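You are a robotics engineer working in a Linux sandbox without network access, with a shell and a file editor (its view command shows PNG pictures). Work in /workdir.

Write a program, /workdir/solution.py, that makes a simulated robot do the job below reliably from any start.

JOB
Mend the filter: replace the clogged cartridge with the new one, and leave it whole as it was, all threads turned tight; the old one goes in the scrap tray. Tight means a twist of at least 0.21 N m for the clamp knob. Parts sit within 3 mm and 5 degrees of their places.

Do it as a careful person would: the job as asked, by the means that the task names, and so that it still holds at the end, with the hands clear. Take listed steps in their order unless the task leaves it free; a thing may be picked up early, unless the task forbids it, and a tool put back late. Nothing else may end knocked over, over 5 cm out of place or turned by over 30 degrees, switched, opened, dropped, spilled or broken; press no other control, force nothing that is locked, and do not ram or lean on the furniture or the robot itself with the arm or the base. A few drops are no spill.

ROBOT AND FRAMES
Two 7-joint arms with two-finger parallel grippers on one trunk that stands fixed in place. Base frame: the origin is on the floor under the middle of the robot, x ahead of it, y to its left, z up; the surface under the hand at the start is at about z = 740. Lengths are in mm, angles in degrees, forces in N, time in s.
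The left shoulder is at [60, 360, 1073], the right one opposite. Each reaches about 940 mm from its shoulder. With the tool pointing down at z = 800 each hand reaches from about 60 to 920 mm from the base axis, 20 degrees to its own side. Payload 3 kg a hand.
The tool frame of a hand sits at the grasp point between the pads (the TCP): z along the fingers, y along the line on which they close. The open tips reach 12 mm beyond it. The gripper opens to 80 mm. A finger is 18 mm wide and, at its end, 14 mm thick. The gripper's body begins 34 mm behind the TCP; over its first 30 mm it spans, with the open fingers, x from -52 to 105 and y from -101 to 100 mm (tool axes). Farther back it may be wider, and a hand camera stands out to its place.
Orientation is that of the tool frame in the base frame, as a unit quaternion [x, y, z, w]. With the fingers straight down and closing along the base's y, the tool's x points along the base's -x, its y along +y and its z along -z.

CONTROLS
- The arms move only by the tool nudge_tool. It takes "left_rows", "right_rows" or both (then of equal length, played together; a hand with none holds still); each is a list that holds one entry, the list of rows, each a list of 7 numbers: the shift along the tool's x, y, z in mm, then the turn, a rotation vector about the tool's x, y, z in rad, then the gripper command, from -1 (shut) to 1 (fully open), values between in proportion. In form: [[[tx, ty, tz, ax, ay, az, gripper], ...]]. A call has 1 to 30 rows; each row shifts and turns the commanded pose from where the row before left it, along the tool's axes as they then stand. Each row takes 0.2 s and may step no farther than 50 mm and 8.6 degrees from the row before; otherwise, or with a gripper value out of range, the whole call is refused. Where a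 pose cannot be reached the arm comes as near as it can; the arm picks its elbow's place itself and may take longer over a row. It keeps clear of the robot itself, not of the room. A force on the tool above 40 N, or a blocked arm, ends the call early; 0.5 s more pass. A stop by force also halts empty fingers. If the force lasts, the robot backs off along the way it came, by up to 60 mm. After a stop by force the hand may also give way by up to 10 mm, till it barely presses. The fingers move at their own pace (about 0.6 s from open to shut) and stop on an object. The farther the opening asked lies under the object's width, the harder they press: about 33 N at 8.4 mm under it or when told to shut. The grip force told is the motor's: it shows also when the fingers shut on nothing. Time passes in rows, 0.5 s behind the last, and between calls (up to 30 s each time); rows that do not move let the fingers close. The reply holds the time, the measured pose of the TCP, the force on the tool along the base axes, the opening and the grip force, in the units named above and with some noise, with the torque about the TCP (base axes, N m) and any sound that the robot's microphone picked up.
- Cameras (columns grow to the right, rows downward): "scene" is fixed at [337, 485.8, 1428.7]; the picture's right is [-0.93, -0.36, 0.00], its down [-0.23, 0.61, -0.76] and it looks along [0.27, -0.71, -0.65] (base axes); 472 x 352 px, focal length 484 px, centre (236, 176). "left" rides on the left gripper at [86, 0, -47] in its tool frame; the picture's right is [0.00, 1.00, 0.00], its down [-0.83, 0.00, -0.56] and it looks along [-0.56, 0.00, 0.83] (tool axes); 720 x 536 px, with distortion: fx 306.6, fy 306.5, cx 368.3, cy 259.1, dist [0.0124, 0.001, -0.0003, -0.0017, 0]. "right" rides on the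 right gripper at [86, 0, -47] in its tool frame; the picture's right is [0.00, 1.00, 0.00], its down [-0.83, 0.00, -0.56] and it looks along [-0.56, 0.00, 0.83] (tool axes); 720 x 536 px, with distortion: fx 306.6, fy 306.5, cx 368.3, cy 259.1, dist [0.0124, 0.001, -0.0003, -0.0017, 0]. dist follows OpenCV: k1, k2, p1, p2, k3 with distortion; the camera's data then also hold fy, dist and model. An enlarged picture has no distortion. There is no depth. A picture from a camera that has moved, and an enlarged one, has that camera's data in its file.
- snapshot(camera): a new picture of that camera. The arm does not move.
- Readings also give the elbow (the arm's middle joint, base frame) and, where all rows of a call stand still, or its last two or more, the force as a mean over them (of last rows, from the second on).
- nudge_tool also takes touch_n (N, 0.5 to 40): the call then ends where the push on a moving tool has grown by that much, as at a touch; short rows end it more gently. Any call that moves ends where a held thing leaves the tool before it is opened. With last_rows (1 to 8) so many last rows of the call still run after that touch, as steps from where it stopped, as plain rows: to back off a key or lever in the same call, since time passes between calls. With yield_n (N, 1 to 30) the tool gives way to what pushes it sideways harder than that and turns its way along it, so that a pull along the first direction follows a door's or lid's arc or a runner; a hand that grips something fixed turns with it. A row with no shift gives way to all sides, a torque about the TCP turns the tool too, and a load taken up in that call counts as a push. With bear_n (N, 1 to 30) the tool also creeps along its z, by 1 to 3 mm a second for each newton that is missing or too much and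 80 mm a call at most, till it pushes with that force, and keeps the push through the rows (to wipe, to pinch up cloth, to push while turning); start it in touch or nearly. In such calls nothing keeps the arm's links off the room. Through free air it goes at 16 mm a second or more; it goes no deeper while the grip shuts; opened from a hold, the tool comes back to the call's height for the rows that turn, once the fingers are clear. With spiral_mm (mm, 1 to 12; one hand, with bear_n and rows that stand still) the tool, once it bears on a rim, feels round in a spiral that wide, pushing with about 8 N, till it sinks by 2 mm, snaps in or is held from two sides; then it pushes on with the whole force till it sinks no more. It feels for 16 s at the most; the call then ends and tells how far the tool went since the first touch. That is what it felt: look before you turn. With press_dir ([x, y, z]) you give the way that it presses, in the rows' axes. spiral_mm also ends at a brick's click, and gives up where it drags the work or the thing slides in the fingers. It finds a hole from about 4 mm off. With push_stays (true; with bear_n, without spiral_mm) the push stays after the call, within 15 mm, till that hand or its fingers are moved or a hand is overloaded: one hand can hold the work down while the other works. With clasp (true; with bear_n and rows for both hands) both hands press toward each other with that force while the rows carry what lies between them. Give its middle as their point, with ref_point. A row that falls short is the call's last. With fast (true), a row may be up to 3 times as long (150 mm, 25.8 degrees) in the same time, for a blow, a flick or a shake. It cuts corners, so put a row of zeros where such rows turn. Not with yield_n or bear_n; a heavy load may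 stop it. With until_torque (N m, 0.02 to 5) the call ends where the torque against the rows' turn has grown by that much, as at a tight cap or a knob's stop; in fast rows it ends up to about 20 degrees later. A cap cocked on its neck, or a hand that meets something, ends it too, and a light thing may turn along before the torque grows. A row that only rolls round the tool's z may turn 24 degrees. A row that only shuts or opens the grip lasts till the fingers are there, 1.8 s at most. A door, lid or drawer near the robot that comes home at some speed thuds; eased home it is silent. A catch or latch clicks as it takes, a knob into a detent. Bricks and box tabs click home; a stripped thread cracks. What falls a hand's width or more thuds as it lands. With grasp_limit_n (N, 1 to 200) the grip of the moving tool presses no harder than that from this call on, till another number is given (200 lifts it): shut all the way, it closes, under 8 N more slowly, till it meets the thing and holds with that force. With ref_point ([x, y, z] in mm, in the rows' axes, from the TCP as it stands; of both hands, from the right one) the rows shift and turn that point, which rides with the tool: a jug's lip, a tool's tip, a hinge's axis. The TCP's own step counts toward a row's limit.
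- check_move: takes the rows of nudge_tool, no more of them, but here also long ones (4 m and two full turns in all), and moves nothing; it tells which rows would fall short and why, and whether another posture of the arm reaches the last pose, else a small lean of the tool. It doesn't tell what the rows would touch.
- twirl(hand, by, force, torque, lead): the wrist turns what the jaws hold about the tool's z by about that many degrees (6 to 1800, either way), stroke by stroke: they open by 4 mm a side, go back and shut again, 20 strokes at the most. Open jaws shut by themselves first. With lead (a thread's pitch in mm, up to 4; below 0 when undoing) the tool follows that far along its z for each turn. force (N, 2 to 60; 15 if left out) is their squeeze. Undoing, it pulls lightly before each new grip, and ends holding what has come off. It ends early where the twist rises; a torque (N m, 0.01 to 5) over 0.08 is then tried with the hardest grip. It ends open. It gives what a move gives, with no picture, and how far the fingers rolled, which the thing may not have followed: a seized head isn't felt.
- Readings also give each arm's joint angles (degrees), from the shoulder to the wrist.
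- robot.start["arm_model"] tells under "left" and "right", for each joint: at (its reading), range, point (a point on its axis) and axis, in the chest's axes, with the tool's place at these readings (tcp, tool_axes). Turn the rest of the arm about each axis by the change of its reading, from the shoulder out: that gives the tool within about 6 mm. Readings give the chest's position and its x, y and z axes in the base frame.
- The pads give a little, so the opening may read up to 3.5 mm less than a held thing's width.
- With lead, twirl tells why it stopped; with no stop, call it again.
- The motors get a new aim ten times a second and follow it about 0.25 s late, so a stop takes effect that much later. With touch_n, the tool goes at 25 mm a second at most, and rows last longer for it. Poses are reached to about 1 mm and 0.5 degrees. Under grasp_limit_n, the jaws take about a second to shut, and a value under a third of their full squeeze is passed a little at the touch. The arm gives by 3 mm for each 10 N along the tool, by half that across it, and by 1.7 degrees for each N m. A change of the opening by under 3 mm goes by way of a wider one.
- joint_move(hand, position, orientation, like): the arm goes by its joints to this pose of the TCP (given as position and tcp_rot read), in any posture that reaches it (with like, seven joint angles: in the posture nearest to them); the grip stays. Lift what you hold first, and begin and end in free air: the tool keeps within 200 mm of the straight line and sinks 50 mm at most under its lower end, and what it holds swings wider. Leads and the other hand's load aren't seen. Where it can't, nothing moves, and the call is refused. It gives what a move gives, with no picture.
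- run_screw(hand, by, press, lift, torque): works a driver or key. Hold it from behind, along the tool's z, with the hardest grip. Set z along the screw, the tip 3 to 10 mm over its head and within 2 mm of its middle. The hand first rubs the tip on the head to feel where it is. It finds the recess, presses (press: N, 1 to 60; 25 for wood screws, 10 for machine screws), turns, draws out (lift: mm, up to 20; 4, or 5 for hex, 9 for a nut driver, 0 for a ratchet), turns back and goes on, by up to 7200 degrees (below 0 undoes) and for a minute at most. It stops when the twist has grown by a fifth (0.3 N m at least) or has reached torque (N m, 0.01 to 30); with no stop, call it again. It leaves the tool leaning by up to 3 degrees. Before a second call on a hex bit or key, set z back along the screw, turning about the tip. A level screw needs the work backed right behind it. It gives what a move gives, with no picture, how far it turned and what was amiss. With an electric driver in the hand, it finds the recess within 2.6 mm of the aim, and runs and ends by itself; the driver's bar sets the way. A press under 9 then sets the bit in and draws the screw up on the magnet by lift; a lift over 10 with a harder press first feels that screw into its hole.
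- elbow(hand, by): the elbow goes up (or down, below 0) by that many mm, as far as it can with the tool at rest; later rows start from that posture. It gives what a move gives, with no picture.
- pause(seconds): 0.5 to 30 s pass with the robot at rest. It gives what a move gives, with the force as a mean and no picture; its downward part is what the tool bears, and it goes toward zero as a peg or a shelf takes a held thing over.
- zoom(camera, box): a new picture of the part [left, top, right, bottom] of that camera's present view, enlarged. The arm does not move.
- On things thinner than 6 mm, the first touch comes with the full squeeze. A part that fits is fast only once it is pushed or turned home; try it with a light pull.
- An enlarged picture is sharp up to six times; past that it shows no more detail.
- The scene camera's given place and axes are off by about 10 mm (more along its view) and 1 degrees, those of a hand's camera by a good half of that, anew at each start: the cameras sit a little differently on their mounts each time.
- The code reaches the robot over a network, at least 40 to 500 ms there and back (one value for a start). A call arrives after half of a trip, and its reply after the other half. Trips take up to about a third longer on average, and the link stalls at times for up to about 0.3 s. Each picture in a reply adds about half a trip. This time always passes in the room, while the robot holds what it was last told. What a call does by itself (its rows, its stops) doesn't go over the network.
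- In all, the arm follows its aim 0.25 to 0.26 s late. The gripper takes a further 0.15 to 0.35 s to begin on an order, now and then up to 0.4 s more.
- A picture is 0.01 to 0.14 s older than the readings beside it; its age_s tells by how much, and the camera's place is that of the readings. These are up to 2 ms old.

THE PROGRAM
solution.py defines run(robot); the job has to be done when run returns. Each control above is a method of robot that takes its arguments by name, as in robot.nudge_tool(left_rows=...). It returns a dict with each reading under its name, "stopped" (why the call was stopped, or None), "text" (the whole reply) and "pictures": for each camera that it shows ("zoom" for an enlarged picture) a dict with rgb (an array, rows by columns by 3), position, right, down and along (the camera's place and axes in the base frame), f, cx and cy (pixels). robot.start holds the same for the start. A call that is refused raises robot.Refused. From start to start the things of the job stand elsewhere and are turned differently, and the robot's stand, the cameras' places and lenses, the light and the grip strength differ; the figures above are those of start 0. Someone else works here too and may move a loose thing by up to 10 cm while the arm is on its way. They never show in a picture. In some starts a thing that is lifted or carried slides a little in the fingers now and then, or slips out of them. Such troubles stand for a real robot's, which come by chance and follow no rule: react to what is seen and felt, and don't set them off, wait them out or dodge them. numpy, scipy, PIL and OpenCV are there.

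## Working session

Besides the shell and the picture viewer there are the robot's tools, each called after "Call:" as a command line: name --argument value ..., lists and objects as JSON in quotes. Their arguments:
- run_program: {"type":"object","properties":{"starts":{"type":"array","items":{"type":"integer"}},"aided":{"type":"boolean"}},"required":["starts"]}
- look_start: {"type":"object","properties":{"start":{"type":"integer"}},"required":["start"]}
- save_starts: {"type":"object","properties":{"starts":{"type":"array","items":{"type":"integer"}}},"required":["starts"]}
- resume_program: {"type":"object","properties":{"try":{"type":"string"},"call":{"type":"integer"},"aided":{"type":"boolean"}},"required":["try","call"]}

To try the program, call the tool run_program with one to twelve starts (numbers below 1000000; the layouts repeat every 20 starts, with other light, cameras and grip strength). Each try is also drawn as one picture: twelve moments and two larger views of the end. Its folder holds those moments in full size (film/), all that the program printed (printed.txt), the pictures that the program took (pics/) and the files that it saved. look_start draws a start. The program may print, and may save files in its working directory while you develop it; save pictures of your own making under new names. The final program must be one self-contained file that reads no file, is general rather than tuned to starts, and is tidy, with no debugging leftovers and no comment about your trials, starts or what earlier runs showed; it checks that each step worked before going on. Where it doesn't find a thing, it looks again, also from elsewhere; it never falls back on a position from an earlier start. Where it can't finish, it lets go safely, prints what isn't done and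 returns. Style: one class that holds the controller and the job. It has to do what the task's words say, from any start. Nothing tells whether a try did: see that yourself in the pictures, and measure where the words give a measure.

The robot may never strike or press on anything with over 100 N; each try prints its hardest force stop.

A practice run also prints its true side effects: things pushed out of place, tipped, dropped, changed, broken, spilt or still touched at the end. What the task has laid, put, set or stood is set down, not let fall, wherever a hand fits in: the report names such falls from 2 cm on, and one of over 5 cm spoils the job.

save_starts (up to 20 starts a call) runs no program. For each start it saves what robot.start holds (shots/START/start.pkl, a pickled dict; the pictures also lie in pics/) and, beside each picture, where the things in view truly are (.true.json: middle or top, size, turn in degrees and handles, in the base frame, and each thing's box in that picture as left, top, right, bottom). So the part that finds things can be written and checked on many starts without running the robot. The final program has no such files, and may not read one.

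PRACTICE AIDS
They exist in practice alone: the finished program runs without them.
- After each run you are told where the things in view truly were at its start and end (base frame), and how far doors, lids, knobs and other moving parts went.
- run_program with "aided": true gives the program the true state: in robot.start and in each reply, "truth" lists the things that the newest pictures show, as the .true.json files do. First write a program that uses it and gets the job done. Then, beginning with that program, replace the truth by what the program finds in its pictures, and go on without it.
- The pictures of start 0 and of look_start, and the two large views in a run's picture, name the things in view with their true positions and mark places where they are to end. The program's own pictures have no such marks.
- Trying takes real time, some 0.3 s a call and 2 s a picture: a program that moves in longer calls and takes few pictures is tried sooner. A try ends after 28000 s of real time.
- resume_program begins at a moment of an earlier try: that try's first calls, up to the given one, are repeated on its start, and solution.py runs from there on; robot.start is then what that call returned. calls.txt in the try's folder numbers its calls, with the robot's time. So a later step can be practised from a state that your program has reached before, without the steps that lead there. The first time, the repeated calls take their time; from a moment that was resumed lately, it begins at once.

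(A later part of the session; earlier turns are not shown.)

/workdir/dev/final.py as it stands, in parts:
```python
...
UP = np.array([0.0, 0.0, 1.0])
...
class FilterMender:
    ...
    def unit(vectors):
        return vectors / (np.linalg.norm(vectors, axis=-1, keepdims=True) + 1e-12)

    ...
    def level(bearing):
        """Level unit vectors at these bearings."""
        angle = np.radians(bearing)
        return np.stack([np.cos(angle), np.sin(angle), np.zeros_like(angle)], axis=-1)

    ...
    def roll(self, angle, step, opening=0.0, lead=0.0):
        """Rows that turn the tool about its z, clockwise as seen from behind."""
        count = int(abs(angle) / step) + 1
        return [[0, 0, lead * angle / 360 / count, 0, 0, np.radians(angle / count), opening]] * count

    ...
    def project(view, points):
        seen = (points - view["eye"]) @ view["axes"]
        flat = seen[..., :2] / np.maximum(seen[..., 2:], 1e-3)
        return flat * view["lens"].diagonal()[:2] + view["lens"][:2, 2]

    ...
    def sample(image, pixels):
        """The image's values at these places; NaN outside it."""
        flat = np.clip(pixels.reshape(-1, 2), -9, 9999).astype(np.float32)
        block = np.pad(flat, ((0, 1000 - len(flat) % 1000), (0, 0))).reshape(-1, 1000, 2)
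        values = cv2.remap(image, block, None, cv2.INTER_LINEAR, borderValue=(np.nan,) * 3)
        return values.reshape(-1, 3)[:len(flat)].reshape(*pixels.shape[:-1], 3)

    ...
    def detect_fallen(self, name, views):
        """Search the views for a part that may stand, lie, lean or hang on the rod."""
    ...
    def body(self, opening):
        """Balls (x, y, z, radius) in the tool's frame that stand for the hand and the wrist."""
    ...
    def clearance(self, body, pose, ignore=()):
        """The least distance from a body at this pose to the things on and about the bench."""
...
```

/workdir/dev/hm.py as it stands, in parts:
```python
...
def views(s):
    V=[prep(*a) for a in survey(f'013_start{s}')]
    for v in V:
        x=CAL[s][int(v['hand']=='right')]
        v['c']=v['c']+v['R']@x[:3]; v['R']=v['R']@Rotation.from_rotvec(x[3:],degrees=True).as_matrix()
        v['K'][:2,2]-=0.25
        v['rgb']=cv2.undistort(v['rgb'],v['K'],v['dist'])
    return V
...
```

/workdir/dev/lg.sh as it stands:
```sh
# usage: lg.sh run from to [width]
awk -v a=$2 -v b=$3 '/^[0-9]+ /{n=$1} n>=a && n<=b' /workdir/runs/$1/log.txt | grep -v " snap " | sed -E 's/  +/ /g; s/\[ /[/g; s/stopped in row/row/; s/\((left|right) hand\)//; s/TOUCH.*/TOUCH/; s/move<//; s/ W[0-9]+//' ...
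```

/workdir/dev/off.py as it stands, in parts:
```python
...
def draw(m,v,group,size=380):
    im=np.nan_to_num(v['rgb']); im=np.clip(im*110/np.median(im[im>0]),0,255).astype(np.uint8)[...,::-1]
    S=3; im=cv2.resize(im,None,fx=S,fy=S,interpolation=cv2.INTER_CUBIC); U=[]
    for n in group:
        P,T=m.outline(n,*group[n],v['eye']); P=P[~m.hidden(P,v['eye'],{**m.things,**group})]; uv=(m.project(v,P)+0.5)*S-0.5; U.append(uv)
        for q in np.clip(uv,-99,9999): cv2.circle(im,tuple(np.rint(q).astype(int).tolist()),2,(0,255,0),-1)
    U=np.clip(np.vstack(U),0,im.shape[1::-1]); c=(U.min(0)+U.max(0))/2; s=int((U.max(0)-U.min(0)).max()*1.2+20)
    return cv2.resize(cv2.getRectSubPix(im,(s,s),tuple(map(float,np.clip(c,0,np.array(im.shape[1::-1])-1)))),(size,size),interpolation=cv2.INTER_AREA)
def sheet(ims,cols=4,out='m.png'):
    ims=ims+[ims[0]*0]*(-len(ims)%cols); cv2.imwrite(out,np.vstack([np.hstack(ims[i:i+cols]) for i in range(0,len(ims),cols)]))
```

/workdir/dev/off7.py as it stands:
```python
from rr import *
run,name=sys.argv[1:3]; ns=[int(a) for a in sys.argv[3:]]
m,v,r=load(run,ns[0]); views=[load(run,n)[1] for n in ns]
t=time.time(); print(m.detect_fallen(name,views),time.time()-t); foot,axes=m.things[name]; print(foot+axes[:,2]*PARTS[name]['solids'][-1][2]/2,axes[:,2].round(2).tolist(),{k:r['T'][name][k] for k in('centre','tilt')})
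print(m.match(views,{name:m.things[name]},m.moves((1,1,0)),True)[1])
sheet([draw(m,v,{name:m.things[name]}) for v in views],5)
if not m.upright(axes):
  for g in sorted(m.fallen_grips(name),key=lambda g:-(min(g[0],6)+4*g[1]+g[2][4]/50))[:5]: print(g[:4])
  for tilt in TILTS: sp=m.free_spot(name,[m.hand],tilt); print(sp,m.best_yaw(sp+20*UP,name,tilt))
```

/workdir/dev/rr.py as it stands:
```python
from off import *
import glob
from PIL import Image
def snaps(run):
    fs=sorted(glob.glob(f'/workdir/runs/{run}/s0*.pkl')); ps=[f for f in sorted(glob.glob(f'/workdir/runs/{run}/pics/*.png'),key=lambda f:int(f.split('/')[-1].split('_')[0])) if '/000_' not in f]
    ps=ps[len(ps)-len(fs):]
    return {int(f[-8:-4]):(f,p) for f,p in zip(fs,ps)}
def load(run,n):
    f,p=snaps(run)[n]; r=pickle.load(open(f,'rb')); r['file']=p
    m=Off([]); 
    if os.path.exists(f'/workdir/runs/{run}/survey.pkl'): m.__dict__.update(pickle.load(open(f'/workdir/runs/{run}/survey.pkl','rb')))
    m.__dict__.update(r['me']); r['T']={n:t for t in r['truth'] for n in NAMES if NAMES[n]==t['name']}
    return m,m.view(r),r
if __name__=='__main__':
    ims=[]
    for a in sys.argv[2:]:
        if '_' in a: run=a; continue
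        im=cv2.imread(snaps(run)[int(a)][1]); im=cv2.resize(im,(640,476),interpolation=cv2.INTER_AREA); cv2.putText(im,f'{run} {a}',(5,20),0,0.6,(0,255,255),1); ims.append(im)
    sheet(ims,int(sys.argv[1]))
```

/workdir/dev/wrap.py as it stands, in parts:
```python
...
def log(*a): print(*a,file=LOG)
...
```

```bash
cd /workdir/dev; for r in 101 105 113 119; do echo --- $r; grep -E "^INJECT|^   fallen|^   grip |^MISHAP|out of reach" ../runs/021_start$r/log.txt | sed -E 's/  +/ /g; s/\[ /[/g; s/ W[0-9]+//; s/F \[.*hand out of reach.*/OUT/' | cut -c1-150 | head -${N:-32}; done
```

```text
--- 101
INJECT ('knob', 'remove') 0
MISHAP injected drop
 fallen knob 5 True [766.1 -166.1 754. ] axis [0.7, -0.58, 0.4] TRUE [765.0, -166.0, 754.0] 65 113
INJECT ('hood', 'remove') 0
MISHAP injected drop
 fallen hood 5 True [464.8 47.9 768. ] axis [-0.72, 0.7, 0.01] TRUE [464.0, 47.0, 769.0] 91 139
INJECT ('plate', 'remove') 0
MISHAP injected drop
 fallen plate 5 True [639.5 -25. 751. ] axis [0.0, 0.0, 1.0] TRUE [639.0, -26.0, 751.0] 0 167
 grip 7.5 True [443.8 68.4 768.2 135.6 -50. ] 57
 grip 7.5 False [438.1 74. 768.3 135.6 -50. ] 57
 fallen hood 5 True [566.5 170.4 784. ] axis [0.0, 0.0, 1.0] TRUE [565.0, 170.0, 784.0] 0 261
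 grip 11.9 False [770.8 -169.5 758. -40.9 0. ] 32.5
 grip 11.9 False [770.8 -169.5 758. 139.1 0. ] 32.5
 fallen knob 5 True [624.9 136. 754.4] axis [-0.6, 0.7, 0.4] TRUE [624.0, 136.0, 754.0] 65 307
 grip 12.0 False [620.1 141. 758. 132.1 0. ] 32.5
 grip 12.0 False [620.1 141. 758. 312.1 0. ] 32.5
 fallen knob 5 True [625.1 134.9 754.8] axis [-0.59, 0.7, 0.41] TRUE [624.0, 135.0, 754.0] 65 332
 grip 12.3 False [620.2 140.5 758. 131.1 0. ] 32.5
 grip 12.3 False [620.2 140.5 758. 311.1 0. ] 32.5
 fallen knob 5 True [626.4 135.7 754.3] axis [-0.59, 0.7, 0.41] TRUE [625.0, 136.0, 754.0] 65 357
 grip 12.1 False [621.2 141.1 758. 132.1 0. ] 32.5
 grip 12.1 False [621.2 141.1 758. 312.1 0. ] 32.5
 fallen knob 5 True [626.2 135.6 754.3] axis [-0.58, 0.7, 0.41] TRUE [625.0, 135.0, 754.0] 65 382
 grip 12.0 False [621.3 140.9 758. 131.7 0. ] 32.5
 grip 12.0 False [621.3 140.9 758. 311.7 0. ] 32.5
 fallen knob 5 True [626.5 136.4 753.9] axis [-0.59, 0.7, 0.4] TRUE [625.0, 136.0, 754.0] 65 407
 grip 11.9 False [621.5 141.3 758. 131.2 0. ] 32.5
 grip 11.9 False [621.5 141.3 758. 311.2 0. ] 32.5
 fallen knob 5 True [625.9 135.2 754.2] axis [-0.59, 0.69, 0.41] TRUE [625.0, 135.0, 754.0] 65 432
 grip 12.0 False [620.7 140.4 758. 131.4 0. ] 32.5
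 grip 12.0 False [620.7 140.4 758. 311.4 0. ] 32.5
--- 105
MISHAP the plate isn't between the fingers
INJECT ('knob', 'mount') 25
MISHAP injected drop
 fallen knob 5 True [435.3 -78.4 758.1] axis [0.13, 0.02, -0.99] TRUE [434.0, -78.0, 758.0] 157 262
 grip -3.2 False [436.2 -79.1 758. 89.9 -25. ] 32.5
 grip -2.8 False [436.2 -79.1 758. 149.9 -50. ] 32.5
MISHAP something is in the right hand's way
 grip -3.2 False [436.2 -79.1 758. 208.8 -25. ] 32.5
 grip -2.8 False [436.2 -79.1 758. 148.8 -50. ] 32.5
MISHAP something is in the right hand's way
 grip -3.2 False [437. -79.1 758. 200.9 -25. ] 32.5
 grip -3.1 False [437. -79.1 758. 200.9 -50. ] 32.5
MISHAP something is in the right hand's way
 grip -3.2 False [436.8 -79. 758. 199.4 -25. ] 32.5
 grip -3.1 False [436.8 -79. 758. 199.4 -50. ] 32.5
MISHAP something is in the right hand's way
 grip -3.2 False [436.7 -78.9 758. 200.4 -25. ] 32.5
 grip -3.1 False [436.7 -78.9 758. 200.4 -50. ] 32.5
MISHAP something is in the right hand's way
 grip -3.2 False [436.8 -78.8 758. 200.3 -25. ] 32.5
 grip -3.1 False [436.8 -78.8 758. 200.3 -50. ] 32.5
MISHAP something is in the right hand's way
 grip -3.2 False [436.8 -78.8 758. 200.8 -25. ] 32.5
 grip -3.0 False [436.8 -78.8 758. 140.8 -50. ] 32.5
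MISHAP something is in the right hand's way
--- 113
INJECT ('knob', 'remove') 25
MISHAP injected drop
 fallen knob 5 True [610.7 31. 754.4] axis [0.01, -0.0, -1.0] TRUE [610.0, 31.0, 754.0] 180 134
INJECT ('old', 'scrap') 25
MISHAP injected drop
 fallen old 5 False [519.8 -133.5 967.8] axis [0.42, 0.01, 0.91] TRUE [277.0, -182.0, 21.0] 90 197
 fallen old 2 False [519.8 -133.5 967.8] axis [0.42, 0.01, 0.91] TRUE [277.0, -182.0, 21.0] 90 197
 fallen old 2 False [519.8 -133.5 967.8] axis [0.42, 0.01, 0.91] TRUE [277.0, -182.0, 21.0] 90 197
 fallen old 2 False [519.8 -133.5 967.8] axis [0.42, 0.01, 0.91] TRUE [277.0, -182.0, 21.0] 90 197
 fallen old 5 False [519.8 -133.5 967.8] axis [0.42, 0.01, 0.91] TRUE [277.0, -182.0, 21.0] 90 208
 fallen old 2 False [519.8 -133.5 967.8] axis [0.42, 0.01, 0.91] TRUE [277.0, -182.0, 21.0] 90 208
 fallen old 2 False [519.8 -133.5 967.8] axis [0.42, 0.01, 0.91] TRUE [277.0, -182.0, 21.0] 90 208
 fallen old 2 False [519.8 -133.5 967.8] axis [0.42, 0.01, 0.91] TRUE [277.0, -182.0, 21.0] 90 208
MISHAP in recover the old is nowhere to be seen
 fallen old 5 False [519.8 -133.5 967.8] axis [0.42, 0.01, 0.91] TRUE [277.0, -182.0, 21.0] 90 219
 fallen old 2 False [519.8 -133.5 967.8] axis [0.42, 0.01, 0.91] TRUE [277.0, -182.0, 21.0] 90 219
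 fallen old 2 False [519.8 -133.5 967.8] axis [0.42, 0.01, 0.91] TRUE [277.0, -182.0, 21.0] 90 219
 fallen old 2 False [519.8 -133.5 967.8] axis [0.42, 0.01, 0.91] TRUE [277.0, -182.0, 21.0] 90 219
 fallen old 5 False [519.8 -133.5 967.8] axis [0.42, 0.01, 0.91] TRUE [277.0, -182.0, 21.0] 90 230
 fallen old 2 False [519.8 -133.5 967.8] axis [0.42, 0.01, 0.91] TRUE [277.0, -182.0, 21.0] 90 230
 fallen old 2 False [519.8 -133.5 967.8] axis [0.42, 0.01, 0.91] TRUE [277.0, -182.0, 21.0] 90 230
 fallen old 2 False [519.8 -133.5 967.8] axis [0.42, 0.01, 0.91] TRUE [277.0, -182.0, 21.0] 90 230
MISHAP in recover the old is nowhere to be seen
 fallen old 5 False [519.8 -133.5 967.8] axis [0.42, 0.01, 0.91] TRUE [277.0, -182.0, 21.0] 90 241
 fallen old 2 False [519.8 -133.5 967.8] axis [0.42, 0.01, 0.91] TRUE [277.0, -182.0, 21.0] 90 241
 fallen old 2 False [519.8 -133.5 967.8] axis [0.42, 0.01, 0.91] TRUE [277.0, -182.0, 21.0] 90 241
 fallen old 2 False [519.8 -133.5 967.8] axis [0.42, 0.01, 0.91] TRUE [277.0, -182.0, 21.0] 90 241
 fallen old 5 False [519.8 -133.5 967.8] axis [0.42, 0.01, 0.91] TRUE [277.0, -182.0, 21.0] 90 252
 fallen old 2 False [519.8 -133.5 967.8] axis [0.42, 0.01, 0.91] TRUE [277.0, -182.0, 21.0] 90 252
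 fallen old 2 False [519.8 -133.5 967.8] axis [0.42, 0.01, 0.91] TRUE [277.0, -182.0, 21.0] 90 252
 fallen old 2 False [519.8 -133.5 967.8] axis [0.42, 0.01, 0.91] TRUE [277.0, -182.0, 21.0] 90 252
MISHAP in recover the old is nowhere to be seen
--- 119
INJECT ('knob', 'remove') 0
MISHAP injected drop
 fallen knob 5 True [612.1 -0.3 753.2] axis [0.02, 0.01, -1.0] TRUE [611.0, 0.0, 754.0] 180 113
MISHAP the left hand was stopped: stopped in row 2 (left hand): the held thing left the tool; the commanded pose is now the measured one
 fallen plate 5 True [753.2 127.5 751. ] axis [0.0, 0.0, 1.0] TRUE [751.0, 128.0, 751.0] 0 159
INJECT ('hood', 'mount') 25
MISHAP injected drop
 fallen hood 5 True [508.6 204.3 767.3] axis [0.37, 0.93, 0.01] TRUE [507.0, 204.0, 769.0] 90 248
 grip 4.8 False [494.2 168.8 766.9 68.8 0. ] 57
 grip 4.8 False [494.2 168.8 766.9 248.8 0. ] 57
 fallen hood 5 True [688.6 147.6 767.3] axis [1.0, -0.05, 0.0] TRUE [687.0, 147.0, 769.0] 90 275
 grip 5.0 False [725.7 146.3 767.4 -2.6 0. ] 57
 grip 5.0 False [725.7 146.3 767.4 177.4 0. ] 57
 fallen hood 5 True [767.2 135.5 767. ] axis [1.0, -0.06, 0.02] TRUE [765.0, 135.0, 769.0] 90 300
 grip 7.5 False [728.4 137.3 766.2 177.5 -50. ] 57
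 grip 6.7 False [736.4 137. 766.4 177.5 -50. ] 57
310 t720 move<travel<travel l [724.3 139.1 970.8] [-78. -50.] OUT
MISHAP the left hand can't reach
 fallen hood 5 True [692.8 122.4 767.5] axis [1.0, -0.07, 0.0] TRUE [691.0, 122.0, 769.0] 90 328
 grip 5.0 False [729.8 120.1 767.5 -4. 0. ] 57
 grip 5.0 False [729.8 120.1 767.5 176. 0. ] 57
MISHAP the left hand was stopped: stopped in row 26 (left hand): the held thing left the tool; the commanded pose is now the measured one
 fallen hood 5 True [564.5 156.5 767.2] axis [0.96, 0.29, -0.01] TRUE [563.0, 156.0, 769.0] 90 351
 grip 4.8 False [600.5 167.1 766.9 17. 0. ] 57
 grip 4.8 False [600.5 167.1 766.9 197. 0. ] 57
 fallen hood 5 True [763.5 130.3 766.7] axis [1.0, -0.07, 0.02] TRUE [761.0, 130.0, 768.0] 90 376
 grip 7.5 False [724.8 133.2 765.9 176.5 -50. ] 57
 grip 6.7 False [732.8 132.7 766.1 176.5 -50. ] 57
386 t932 move<travel<travel l [726.8 138.6 971.5] [-79. -50.] OUT
MISHAP the left hand can't reach
388 t936 move<travel<travel l [719.8 136.6 971.8] [-73. -46.] OUT
MISHAP in recover the left hand can't reach
```

```bash
cd /workdir/dev; grep -H -E "at its" ../runs/021_*/log.txt ../runs/018_*/log.txt | sed -E 's/  +/ /g; s/\[ /[/g; s/ W[0-9]+//; s/F \[.*can://' | cut -c8-190; sh lg.sh 021_start102 158 184 150; echo; sh lg.sh 021_start109 228 240 150; echo; sh lg.sh 021_start105 178 186 150
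```

```text
/021_start108/log.txt:308 check ['right_rows'] right hand would fall short: row 14 (row 14: joint 2 at its end (1 is at the shoulder); short by 10.0 mm and 0.0 degrees; no clear postu
/021_start108/log.txt:309 check ['right_rows'] right hand would fall short: row 13, 14 (row 13: joint 2 at its end (1 is at the shoulder); short by 9.0 mm and 0.0 degrees; no clear po
/021_start109/log.txt:235 t540 move<travel<travel r [542.6 18.4 956.7] [42. -50.]  row 16 (row 16: joint 3 at its 
/021_start119/log.txt:432 t1059 move<travel<travel l [780.8 139.4 1060.7] [-40. 0.]  row 14 (row 14: joint 1 at its e
/021_start119/log.txt:434 t1062 move<travel<travel l [782.6 139.8 1061. ] [-40. 0.]  row 1 (row 1: joint 1 at its end
/021_start119/log.txt:436 t1065 move<travel<travel l [783.2 141.3 1060.7] [-39. 0.]  row 1 (row 1: joint 1 at its end
/018_start8/log.txt:31 t76 move<feel<hold_base r [612.3 276.1 796.3] [-71. -82.]  row 10 (row 10: joint 2 at its 
158 t459 travel<travel r [584.8 183.3 937.7] [1. 0.] F [0. 0.7 -0.8] Tz -0.02 w 50.6
 match base old plate hood knob 0.72 0.94 OK [587. 183. 740.]
 locate knob True [586.7 182.4 889. ] ERR [0.7 0.4 0. ] tilt 0
160 t461 take<remove r [586. 183.6 936.7] [1. 0.] F [-0.2 0.1 -0.2] Tz -0.01 w 50.6
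161 t463 feel<take r [584.8 183.7 912.6] [1. 0.] F [-0.2 0.3 -0.3] Tz -0.01 w 50.6
 match knob 0.71 0.88 OK [586.9 182.3 889. ]
163 t466 settle<take r [587.2 183.6 913.5] [1. 0.] F [-0.1 -0.1 0. ] Tz 0.01 w 50.6
164 t467 settle<take r [587.4 182.1 912.7] [1. 0.] F [0. 0.1 0.1] Tz 0.03 w 50.6
165 t469 jaws<grip<take r [587.4 182.3 912.7] [1. 0.] F [0.4 0.8 -0.2] Tz 0.01 w 31.4
166 t470 caught<take r [586.8 181.8 912.7] [1. 0.] F [0. 1.1 -1. ] Tz -0.02 w 31.4 row 3 : TOUCH
167 t472 caught<take r [587.6 180.4 912.9] [1. 0.] F [-1.2 1.4 -0.7] Tz 0.0 w 31.4
MISHAP the knob is stuck
RECOVER set() ['old', 'plate', 'hood', 'knob']
168 t474 let_go<recover<recover r [587.7 180.5 913.8] [1. 0.] F [-1.1 1.1 -0.3] Tz 0.02 w 31.4
169 t476 jaws<let_go<recover r [587.8 180.4 913.8] [1. 0.] F [-0.2 0.6 -0. ] Tz 0.01 w 47.3
170 t478 let_go<recover r [586.7 180.9 936.3] [1. -0.] F [-0.1 0.1 0.4] Tz 0.01 w 47.3
STEP remove knob
171 t480 go_high<hold_base r [586.7 178.6 1059.2] [1. -0.] F [-0.2 0. 0.7] Tz 0.02 w 47.3
172 t484 go_high<hold_base r [419.1 -397.9 1152.2] [0. -0.] F [-0.3 -0.5 0.2] Tz -0.01 w 47.3
173 check ['left_rows'] every row is in reach
 plan ('left', np.float64(-53.5605589673313), False)
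174 t490 hold_base<unscrew l [553.7 230.8 1064.9] [127. -82.] F [0.2 -0. -0.3] Tz 0.01 w 80.1
175 t497 feel<hold_base l [553. 229.6 918.6] [126. -82.] F [-0.4 -0.5 0. ] Tz 0.01 w 80.1
176 t500 feel<hold_base l [552.1 228.4 865.2] [126. -82.] F [0.1 -0.1 0.1] Tz 0.02 w 80.1
 match base old plate hood knob 0.73 0.84 OK [587.5 180.8 740. ]
 locate base True [587.5 180.8 740. ] ERR [1.5 -0.2 0. ] tilt 0
178 t504 feel<hold_base l [570.7 202.7 814.5] [127. -82.] F [0.1 -0. -0.1] Tz -0.02 w 80.1
179 t508 feel<hold_base l [583.7 186.9 794.7] [126. -82.] F [-0.2 -0.2 0.1] Tz 0.01 w 80.1
180 t509 settle<hold_base l [582.3 186.6 794.8] [126. -82.] F [-0.2 0.1 0.2] Tz 0.01 w 80.1
181 t510 settle<hold_base l [582.9 187.4 793.6] [127. -82.] F [0.2 0.1 0.1] Tz 0.01 w 80.1
182 t512 jaws<grip<hold_base l [582.8 187.2 793.7] [127. -82.] F [-0.1 0.1 0.1] Tz 0.0 w 65.2
183 t518 travel<travel r [584.6 174. 1147.7] [150. -0.] F [0.1 0.5 -1.5] Tz 0.0 w 39.9 right hand out of reach, approached as far as the arm can: row 
MISHAP the right hand can't reach
RECOVER set() ['old', 'plate', 'hood', 'knob']
184 t520 let_go<recover<recover r [584.7 173.3 1149.3] [150. -0.] F [-0.1 -0.1 -0.1] Tz -0.03 w 39.9

 match hood 0.75 1.0 OK [479. -132.5 767.8]
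 locate hood True [479. -132.5 767.8] ERR [-40. 19.5 39.8] tilt 90
 grip 6.9 False [484.4 -135.2 767.8 154.1 -50. ] 57
 grip 5.0 False [484.4 -135.2 767.8 -25.9 0. ] 57
229 t518 travel<travel r [545.6 -164.3 953.6] [82. 0.] F [0.1 0.1 0.2] Tz 0.01 w 72.8
230 t521 travel<travel r [485. -134.1 953.9] [154. -50.] F [-0.2 -0.1 -0.1] Tz 0.03 w 72.8
231 t528 feel<stand_up r [484.4 -135.4 809.3] [154. -50.] F [-0.6 0.3 0.1] Tz -0.02 w 72.8
232 t531 feel<stand_up r [484.2 -134.6 770.7] [154. -50.] F [-0.1 0.4 -0.5] Tz 0.01 w 72.8
233 t533 jaws<grip<stand_up r [484.2 -134.4 770.8] [154. -50.] F [-0. -0. 0.1] Tz 0.02 w 56.6
234 t536 travel<travel r [484. -134.9 957.3] [154. -50.] F [-0.1 -0. -1. ] Tz -0.01 w 56.6
235 t540 travel<travel r [542.6 18.4 956.7] [42. -50.] F [0. 0.1 -1.8] Tz 0.03 w 56.6 right hand out of reach, approached as far as the arm can: row 1
MISHAP the right hand can't reach
RECOVER {'hood'} ['new', 'plate']
236 t543 let_go<recover<recover r [542. 18.1 956.5] [42. -50.] F [0.1 0.1 -1.5] Tz -0.01 w 56.6
237 t546 travel<travel r [486.9 -99.7 956.4] [2. -0.] F [0. 0.1 -1.2] Tz 0.02 w 56.6
238 t548 travel<travel r [486.8 -99.7 953. ] [2. -0.] F [0. -0.1 -1.5] Tz 0.04 w 56.6
239 t554 lower<let_go r [487. -100. 831.5] [2. -0.] F [-0. -0.3 -1.5] Tz -0.01 w 56.6
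240 t556 lower<let_go r [487.2 -100.2 823.8] [2. -0.] F [0.5 0.3 0.7] Tz 0.02 w 56.6 row 8 : TOUCH

178 t378 travel<travel r [528.5 111.5 938.3] [-45. 0.] F [0.4 0.2 -0.1] Tz 0.01 w 35.5
 match plate 0.94 1.0 OK [530.8 110.5 740. ]
 locate plate True [530.8 110.5 740. ] ERR [-0.2 0.5 0. ] tilt 0
180 t379 take<fetch r [528.5 111.4 938.2] [-45. 0.] F [-0.3 -0. 0. ] Tz -0.01 w 35.5
181 t386 feel<take r [529.7 111.6 791.3] [-45. 0.] F [-0.2 -0.1 -0.2] Tz 0.02 w 35.5
182 t388 feel<take r [529.7 112.5 761.5] [-45. 0.] F [0. 0. 0.3] Tz 0.02 w 35.5
 match plate 0.07 0.0 NO [530. 113.6 740. ]
MISHAP the plate isn't between the fingers
RECOVER set() ['new']
184 t390 let_go<recover<recover r [529.7 112.5 761.5] [-45. 0.] F [0. 0. 0.1] Tz -0.01 w 35.5
185 t395 let_go<recover r [529.3 110.9 935.9] [-45. 0.] F [-0. 0.2 0.2] Tz -0.01 w 35.5
STEP mount plate
186 t396 travel<travel r [530.6 109.5 935.8] [-45. -0.] F [-0.2 -0.1 -0.1] Tz 0.0 w 35.5
```

```bash
cd /workdir/dev; python3 off7.py 021_start119 hood 267 269 271 273 275; cp m.png m2.png; python3 off7.py 021_start119 hood 240 242 244 246 248;  python3 -c "
import cv2,numpy as np
cv2.imwrite('m.png',np.vstack([cv2.imread('m.png'),cv2.imread('m2.png')]))"
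```

```text
True 6.118932247161865
[688.6 147.6 767.3] [1.0, -0.05, 0.0] {'centre': [687.0, 147.0, 769.0], 'tilt': 90}
1.3469669117647058
(np.float64(5.0101377200859005), False, array([726.5, 145.8, 767.4,  -2.6,   0. ]), 57)
(np.float64(5.0101377200859005), False, array([726.5, 145.8, 767.4, 177.4,   0. ]), 57)
(np.float64(4.989796883504781), np.False_, array([718.5, 146.2, 767.4,  -2.6,   0. ]), 57)
(np.float64(4.989796883504781), np.False_, array([718.5, 146.2, 767.4, 177.4,   0. ]), 57)
(np.float64(4.9694560469237175), False, array([650.6, 149.3, 767.3,  -2.6,   0. ]), 57)
[725. 140. 740.] (np.float64(-183.3056131971992), np.float64(32.20832828004374))
[680. 140. 740.] (np.float64(-49.53665493812838), np.float64(28.664948407952387))
True 6.84249210357666
[508.6 204.3 767.3] [0.37, 0.93, 0.01] {'centre': [507.0, 204.0, 769.0], 'tilt': 90}
1.375107296137339
(np.float64(4.790637736966318), False, array([494.7, 168.9, 766.9,  68.6,   0. ]), 57)
(np.float64(4.790637736966318), False, array([494.7, 168.9, 766.9, 248.6,   0. ]), 57)
(np.float64(4.790637736966282), False, array([497.7, 176.4, 767. ,  68.6,   0. ]), 57)
(np.float64(4.790637736966282), False, array([497.7, 176.4, 767. , 248.6,   0. ]), 57)
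(np.float64(4.790637736966268), False, array([508.6, 204.3, 767.3,  68.6,   0. ]), 57)
[725. 140. 740.] (np.float64(-183.3056131971992), np.float64(32.20832828004374))
[680. 140. 740.] (np.float64(-49.53665493812838), np.float64(28.664948407952387))
```

View /workdir/dev/m.png

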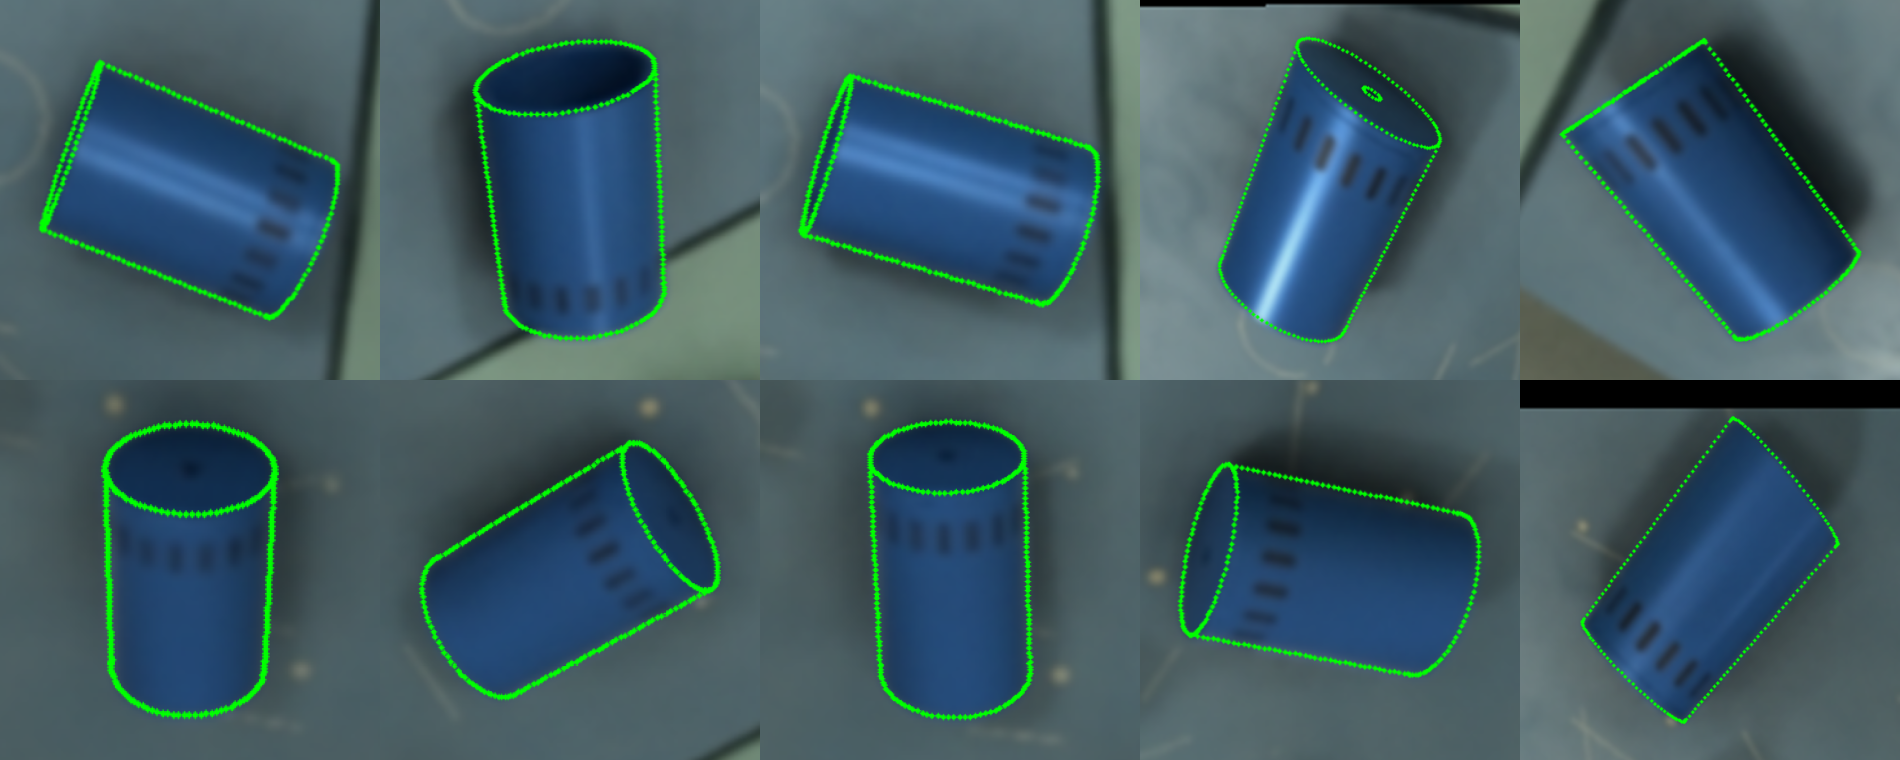

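```bash
cd /workdir/dev; cat > t9.py <<'E'
from rr import *
def profile(m,views,foot,axes):
    out=[]
    for h in range(4,88,4):
        ring=foot+(29*m.level(np.arange(0,360,4.))+h*UP)@axes.T; tot=[]
        for v in views:
            facing=(m.unit(ring-ring.mean(0))*m.unit(v['eye']-ring)).sum(1)>0.5
            t=np.log(m.sample(v['rgb'],m.project(v,ring)).sum(1)+20); d=np.abs(t-(np.roll(t,3)+np.roll(t,-3))/2)
            tot+=list(d[facing&np.isfinite(d)])
        out.append(np.mean(tot))
    return (np.array(out)*100).round(0).astype(int)
print(np.arange(4,88,4))
for run,ns in (('021_start119',(240,242,244,246,248)),('021_start119',(267,269,271,273,275)),('021_start101',(131,133,135,137,139)),('021_start109',(217,219,221,223,225)),('021_start109',(271,273,275,277,279))):
    m,v,r=load(run,ns[0]); views=[load(run,n)[1] for n in ns]; m.detect_fallen('hood',views); print(profile(m,views,*m.things['hood']))
m,v,r=load('021_start105',254); views=[load('021_start105',n)[1] for n in (254,256,258,260,262)]; print(m.detect_fallen('knob',views),m.things['knob'],m.things['base'][0])
sheet([draw(m,v,{'knob':m.things['knob']}) for v in views],5)
for yaw,tilt in((150,-50),(90,-25),(150,-25)):
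  pose=np.r_[436.2,-79.1,758,yaw,tilt]; b=m.body(48.5)
  print(yaw,tilt,m.clearance(b,pose),{n:round(m.clearance(b,pose,[k for k in m.things if k!=n]),1) for n in m.things},m.clearance(b,pose,list(m.things)))
E
python3 t9.py; sh lg.sh 021_start105 263 270 200
```

```text
[ 4  8 12 16 20 24 28 32 36 40 44 48 52 56 60 64 68 72 76 80 84]
[ 8  8  8  8  8  8  7  8  7  7  7  7  7  7  7  7 15 16 12  6  6]
[ 3  2  9 15 14  4  2  2  2  2  2  2  2  2  2  2  2  2  2  2  2]
[12 16  9 10 10 11  8  6  7  5  8  9 10 11 15 12 11 10  8  4  5]
[ 7  6  6  6  6  5  5  5  5  5  5  5  5  5  5  6 15 16 11  5  5]
[ 2  2  2  1  1  1  1  1  1  1  1  1  1  1  1  4 10 11  6  2  3]
True (array([433.5, -78.7, 771.8]), array([[ 1. ,  0. ,  0.1],
       [ 0. , -1. ,  0. ],
       [ 0.1, -0. , -1. ]])) [ 483.7 -106.8  740. ]
263 t550 travel<travel r [438.1 -78.7 1059.7] [7. -0.] F [-0.1 0.1 0.2] Tz -0.02 w 50.0
264 t552 travel<travel r [437.6 -81.2 936.5] [7. 0.] F [-0. 0.3 -0.5] Tz -0.01 w 50.0
 match knob 0.7 0.97 OK [433.4 -79.1 771.8]
 locate knob True [433.4 -79.1 771.8] ERR [-0.6 -1.1 33.8] tilt 157
 grip -3.2 False [436.2 -79.1 758. 89.9 -25. ] 32.5
 grip -2.8 False [436.2 -79.1 758. 149.9 -50. ] 32.5
266 t554 travel<travel r [438.2 -80.8 945.2] [7. 0.] F [-0.2 0.1 0.1] Tz -0.01 w 48.2
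267 t557 travel<travel r [437.8 -79.5 944.9] [90. -25.] F [-0.3 -0.1 0.2] Tz 0.01 w 48.2
268 t560 feel<stand_up r [437.7 -80.6 896.1] [90. -25.] F [1.5 -1. 1. ] Tz 0.0 w 48.2 row 12 : TOUCH
MISHAP something is in the right hand's way
RECOVER set() ['new', 'plate', 'hood']
269 t562 let_go<recover<recover r [437.6 -80.4 896.1] [90. -25.] F [0.1 0. 0.8] Tz 0.01 w 47.8
270 t564 let_go<recover r [438.2 -80.1 937.5] [90. -25.] F [-0.6 0.2 -0.1] Tz 0.0 w 47.8
STEP mount knobTraceback (most recent call last):
  File "/workdir/dev/t9.py", line 16, in <module>
    sheet([draw(m,v,{'knob':m.things['knob']}) for v in views],5)
           ~~~~^^^^^^^^^^^^^^^^^^^^^^^^^^^^^^^
  File "/workdir/dev/off.py", line 57, in draw
    U=np.clip(np.vstack(U),0,im.shape[1::-1]); c=(U.min(0)+U.max(0))/2; s=int((U.max(0)-U.min(0)).max()*1.2+20)
                                                  ~~~~~^^^
    return umr_minimum(a, axis, None, out, keepdims, initial, where)
ValueError: zero-size array to reduction operation minimum which has no identity
```

View /workdir/dev/m.png

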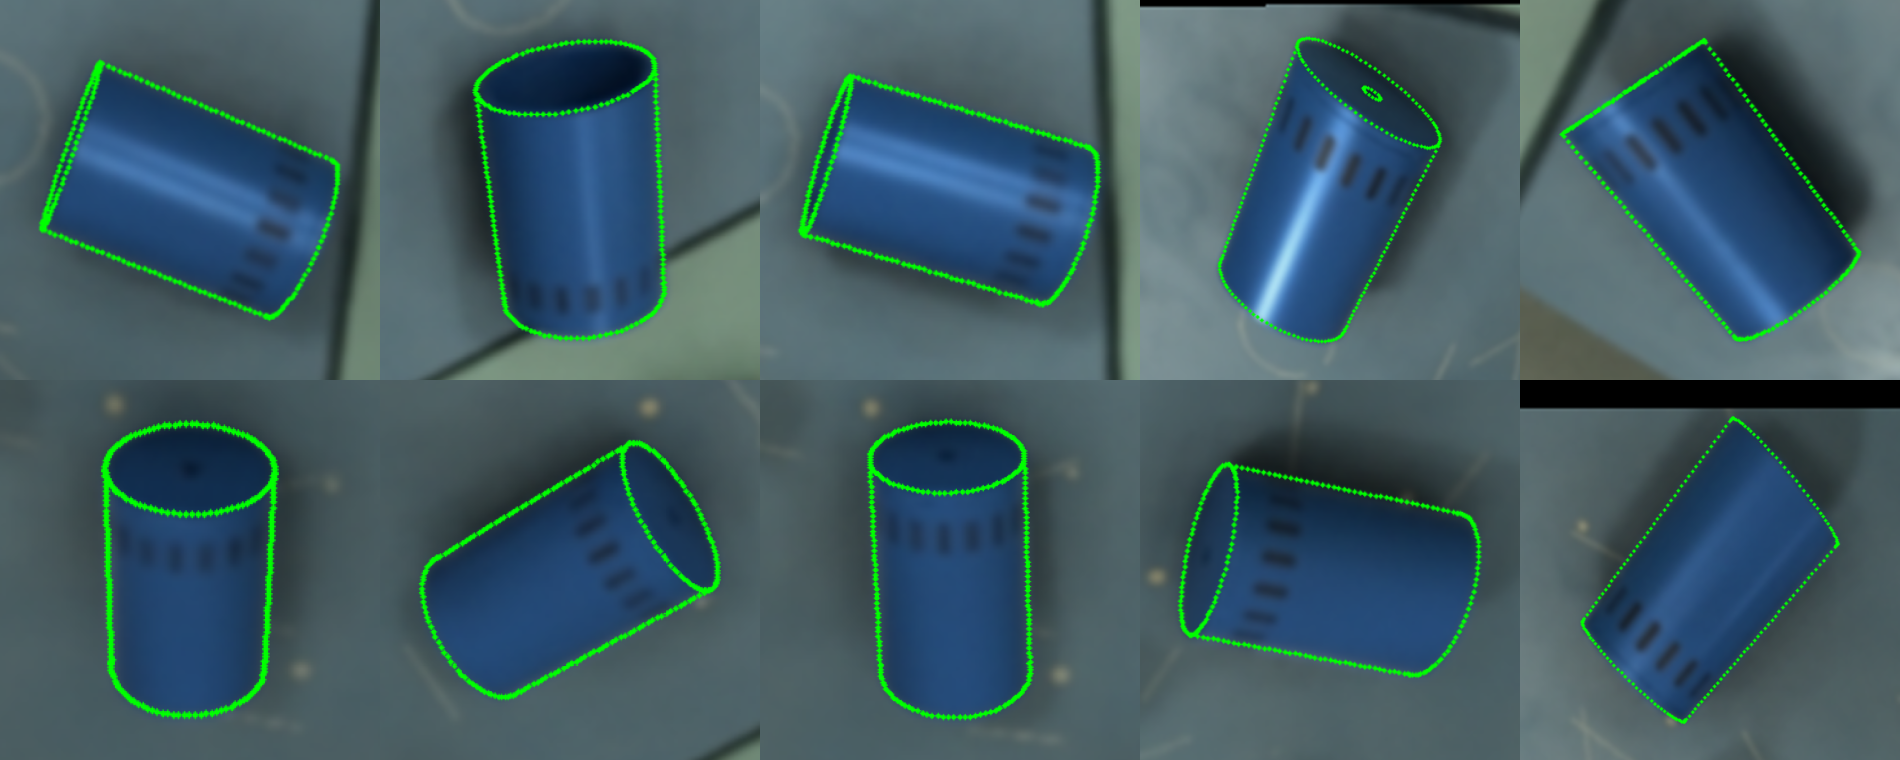

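```bash
cd /workdir/dev; cat > t9.py <<'E'
from rr import *
m,v,r=load('021_start105',254); views=[load('021_start105',n)[1] for n in (254,256,258,260,262,265)]; print(m.detect_fallen('knob',views[:5]),m.things['knob'][0],m.things['base'][0])
ims=[]
for v in views:
    try: ims.append(draw(m,v,{'knob':m.things['knob']},300))
    except ValueError: pass
for yaw,tilt in((150,-50),(90,-25),(150,-25),(150,0),(330,30)):
  pose=np.r_[436.2,-79.1,758,yaw,tilt]; b=m.body(48.5)
  print(yaw,tilt,m.clearance(b,pose),{n:round(float(m.clearance(b,pose,[k for k in m.things if k!=n])),1) for n in m.things},m.clearance(b,pose,list(m.things)))
m,v,r=load('021_start101',131); views=[load('021_start101',n)[1] for n in (131,133,135,137,139)]; m.detect_fallen('hood',views)
for v in views:
    try: ims.append(draw(m,v,{'hood':m.things['hood']},300))
    except ValueError: pass
sheet(ims,5)
E
python3 t9.py
```

```text
True [433.5 -78.7 771.8] [ 483.7 -106.8  740. ]
150 -50 -2.799423186459091 {'base': 10.9, 'old': 68.8, 'plate': 15.3, 'hood': -2.8, 'knob': 8.4, 'new': 18.2} 68.81386031839682
90 -25 -3.179257800106143 {'base': -3.2, 'old': 93.5, 'plate': 12.7, 'hood': -3.1, 'knob': 8.9, 'new': 2.1} 93.49793166383436
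150 -25 -28.26814266221182 {'base': -2.2, 'old': 61.7, 'plate': -5.5, 'hood': -28.3, 'knob': 8.3, 'new': -12.1} 61.65605335927953
150 0 -19.102678206807354 {'base': 0.2, 'old': 47.4, 'plate': -3.3, 'hood': -19.1, 'knob': 9.4, 'new': -2.8} 47.36187451918773
330 30 5.49835575048089 {'base': 6.5, 'old': 63.4, 'plate': 25.0, 'hood': 5.5, 'knob': 8.3, 'new': 14.2} 63.3557354417607
```

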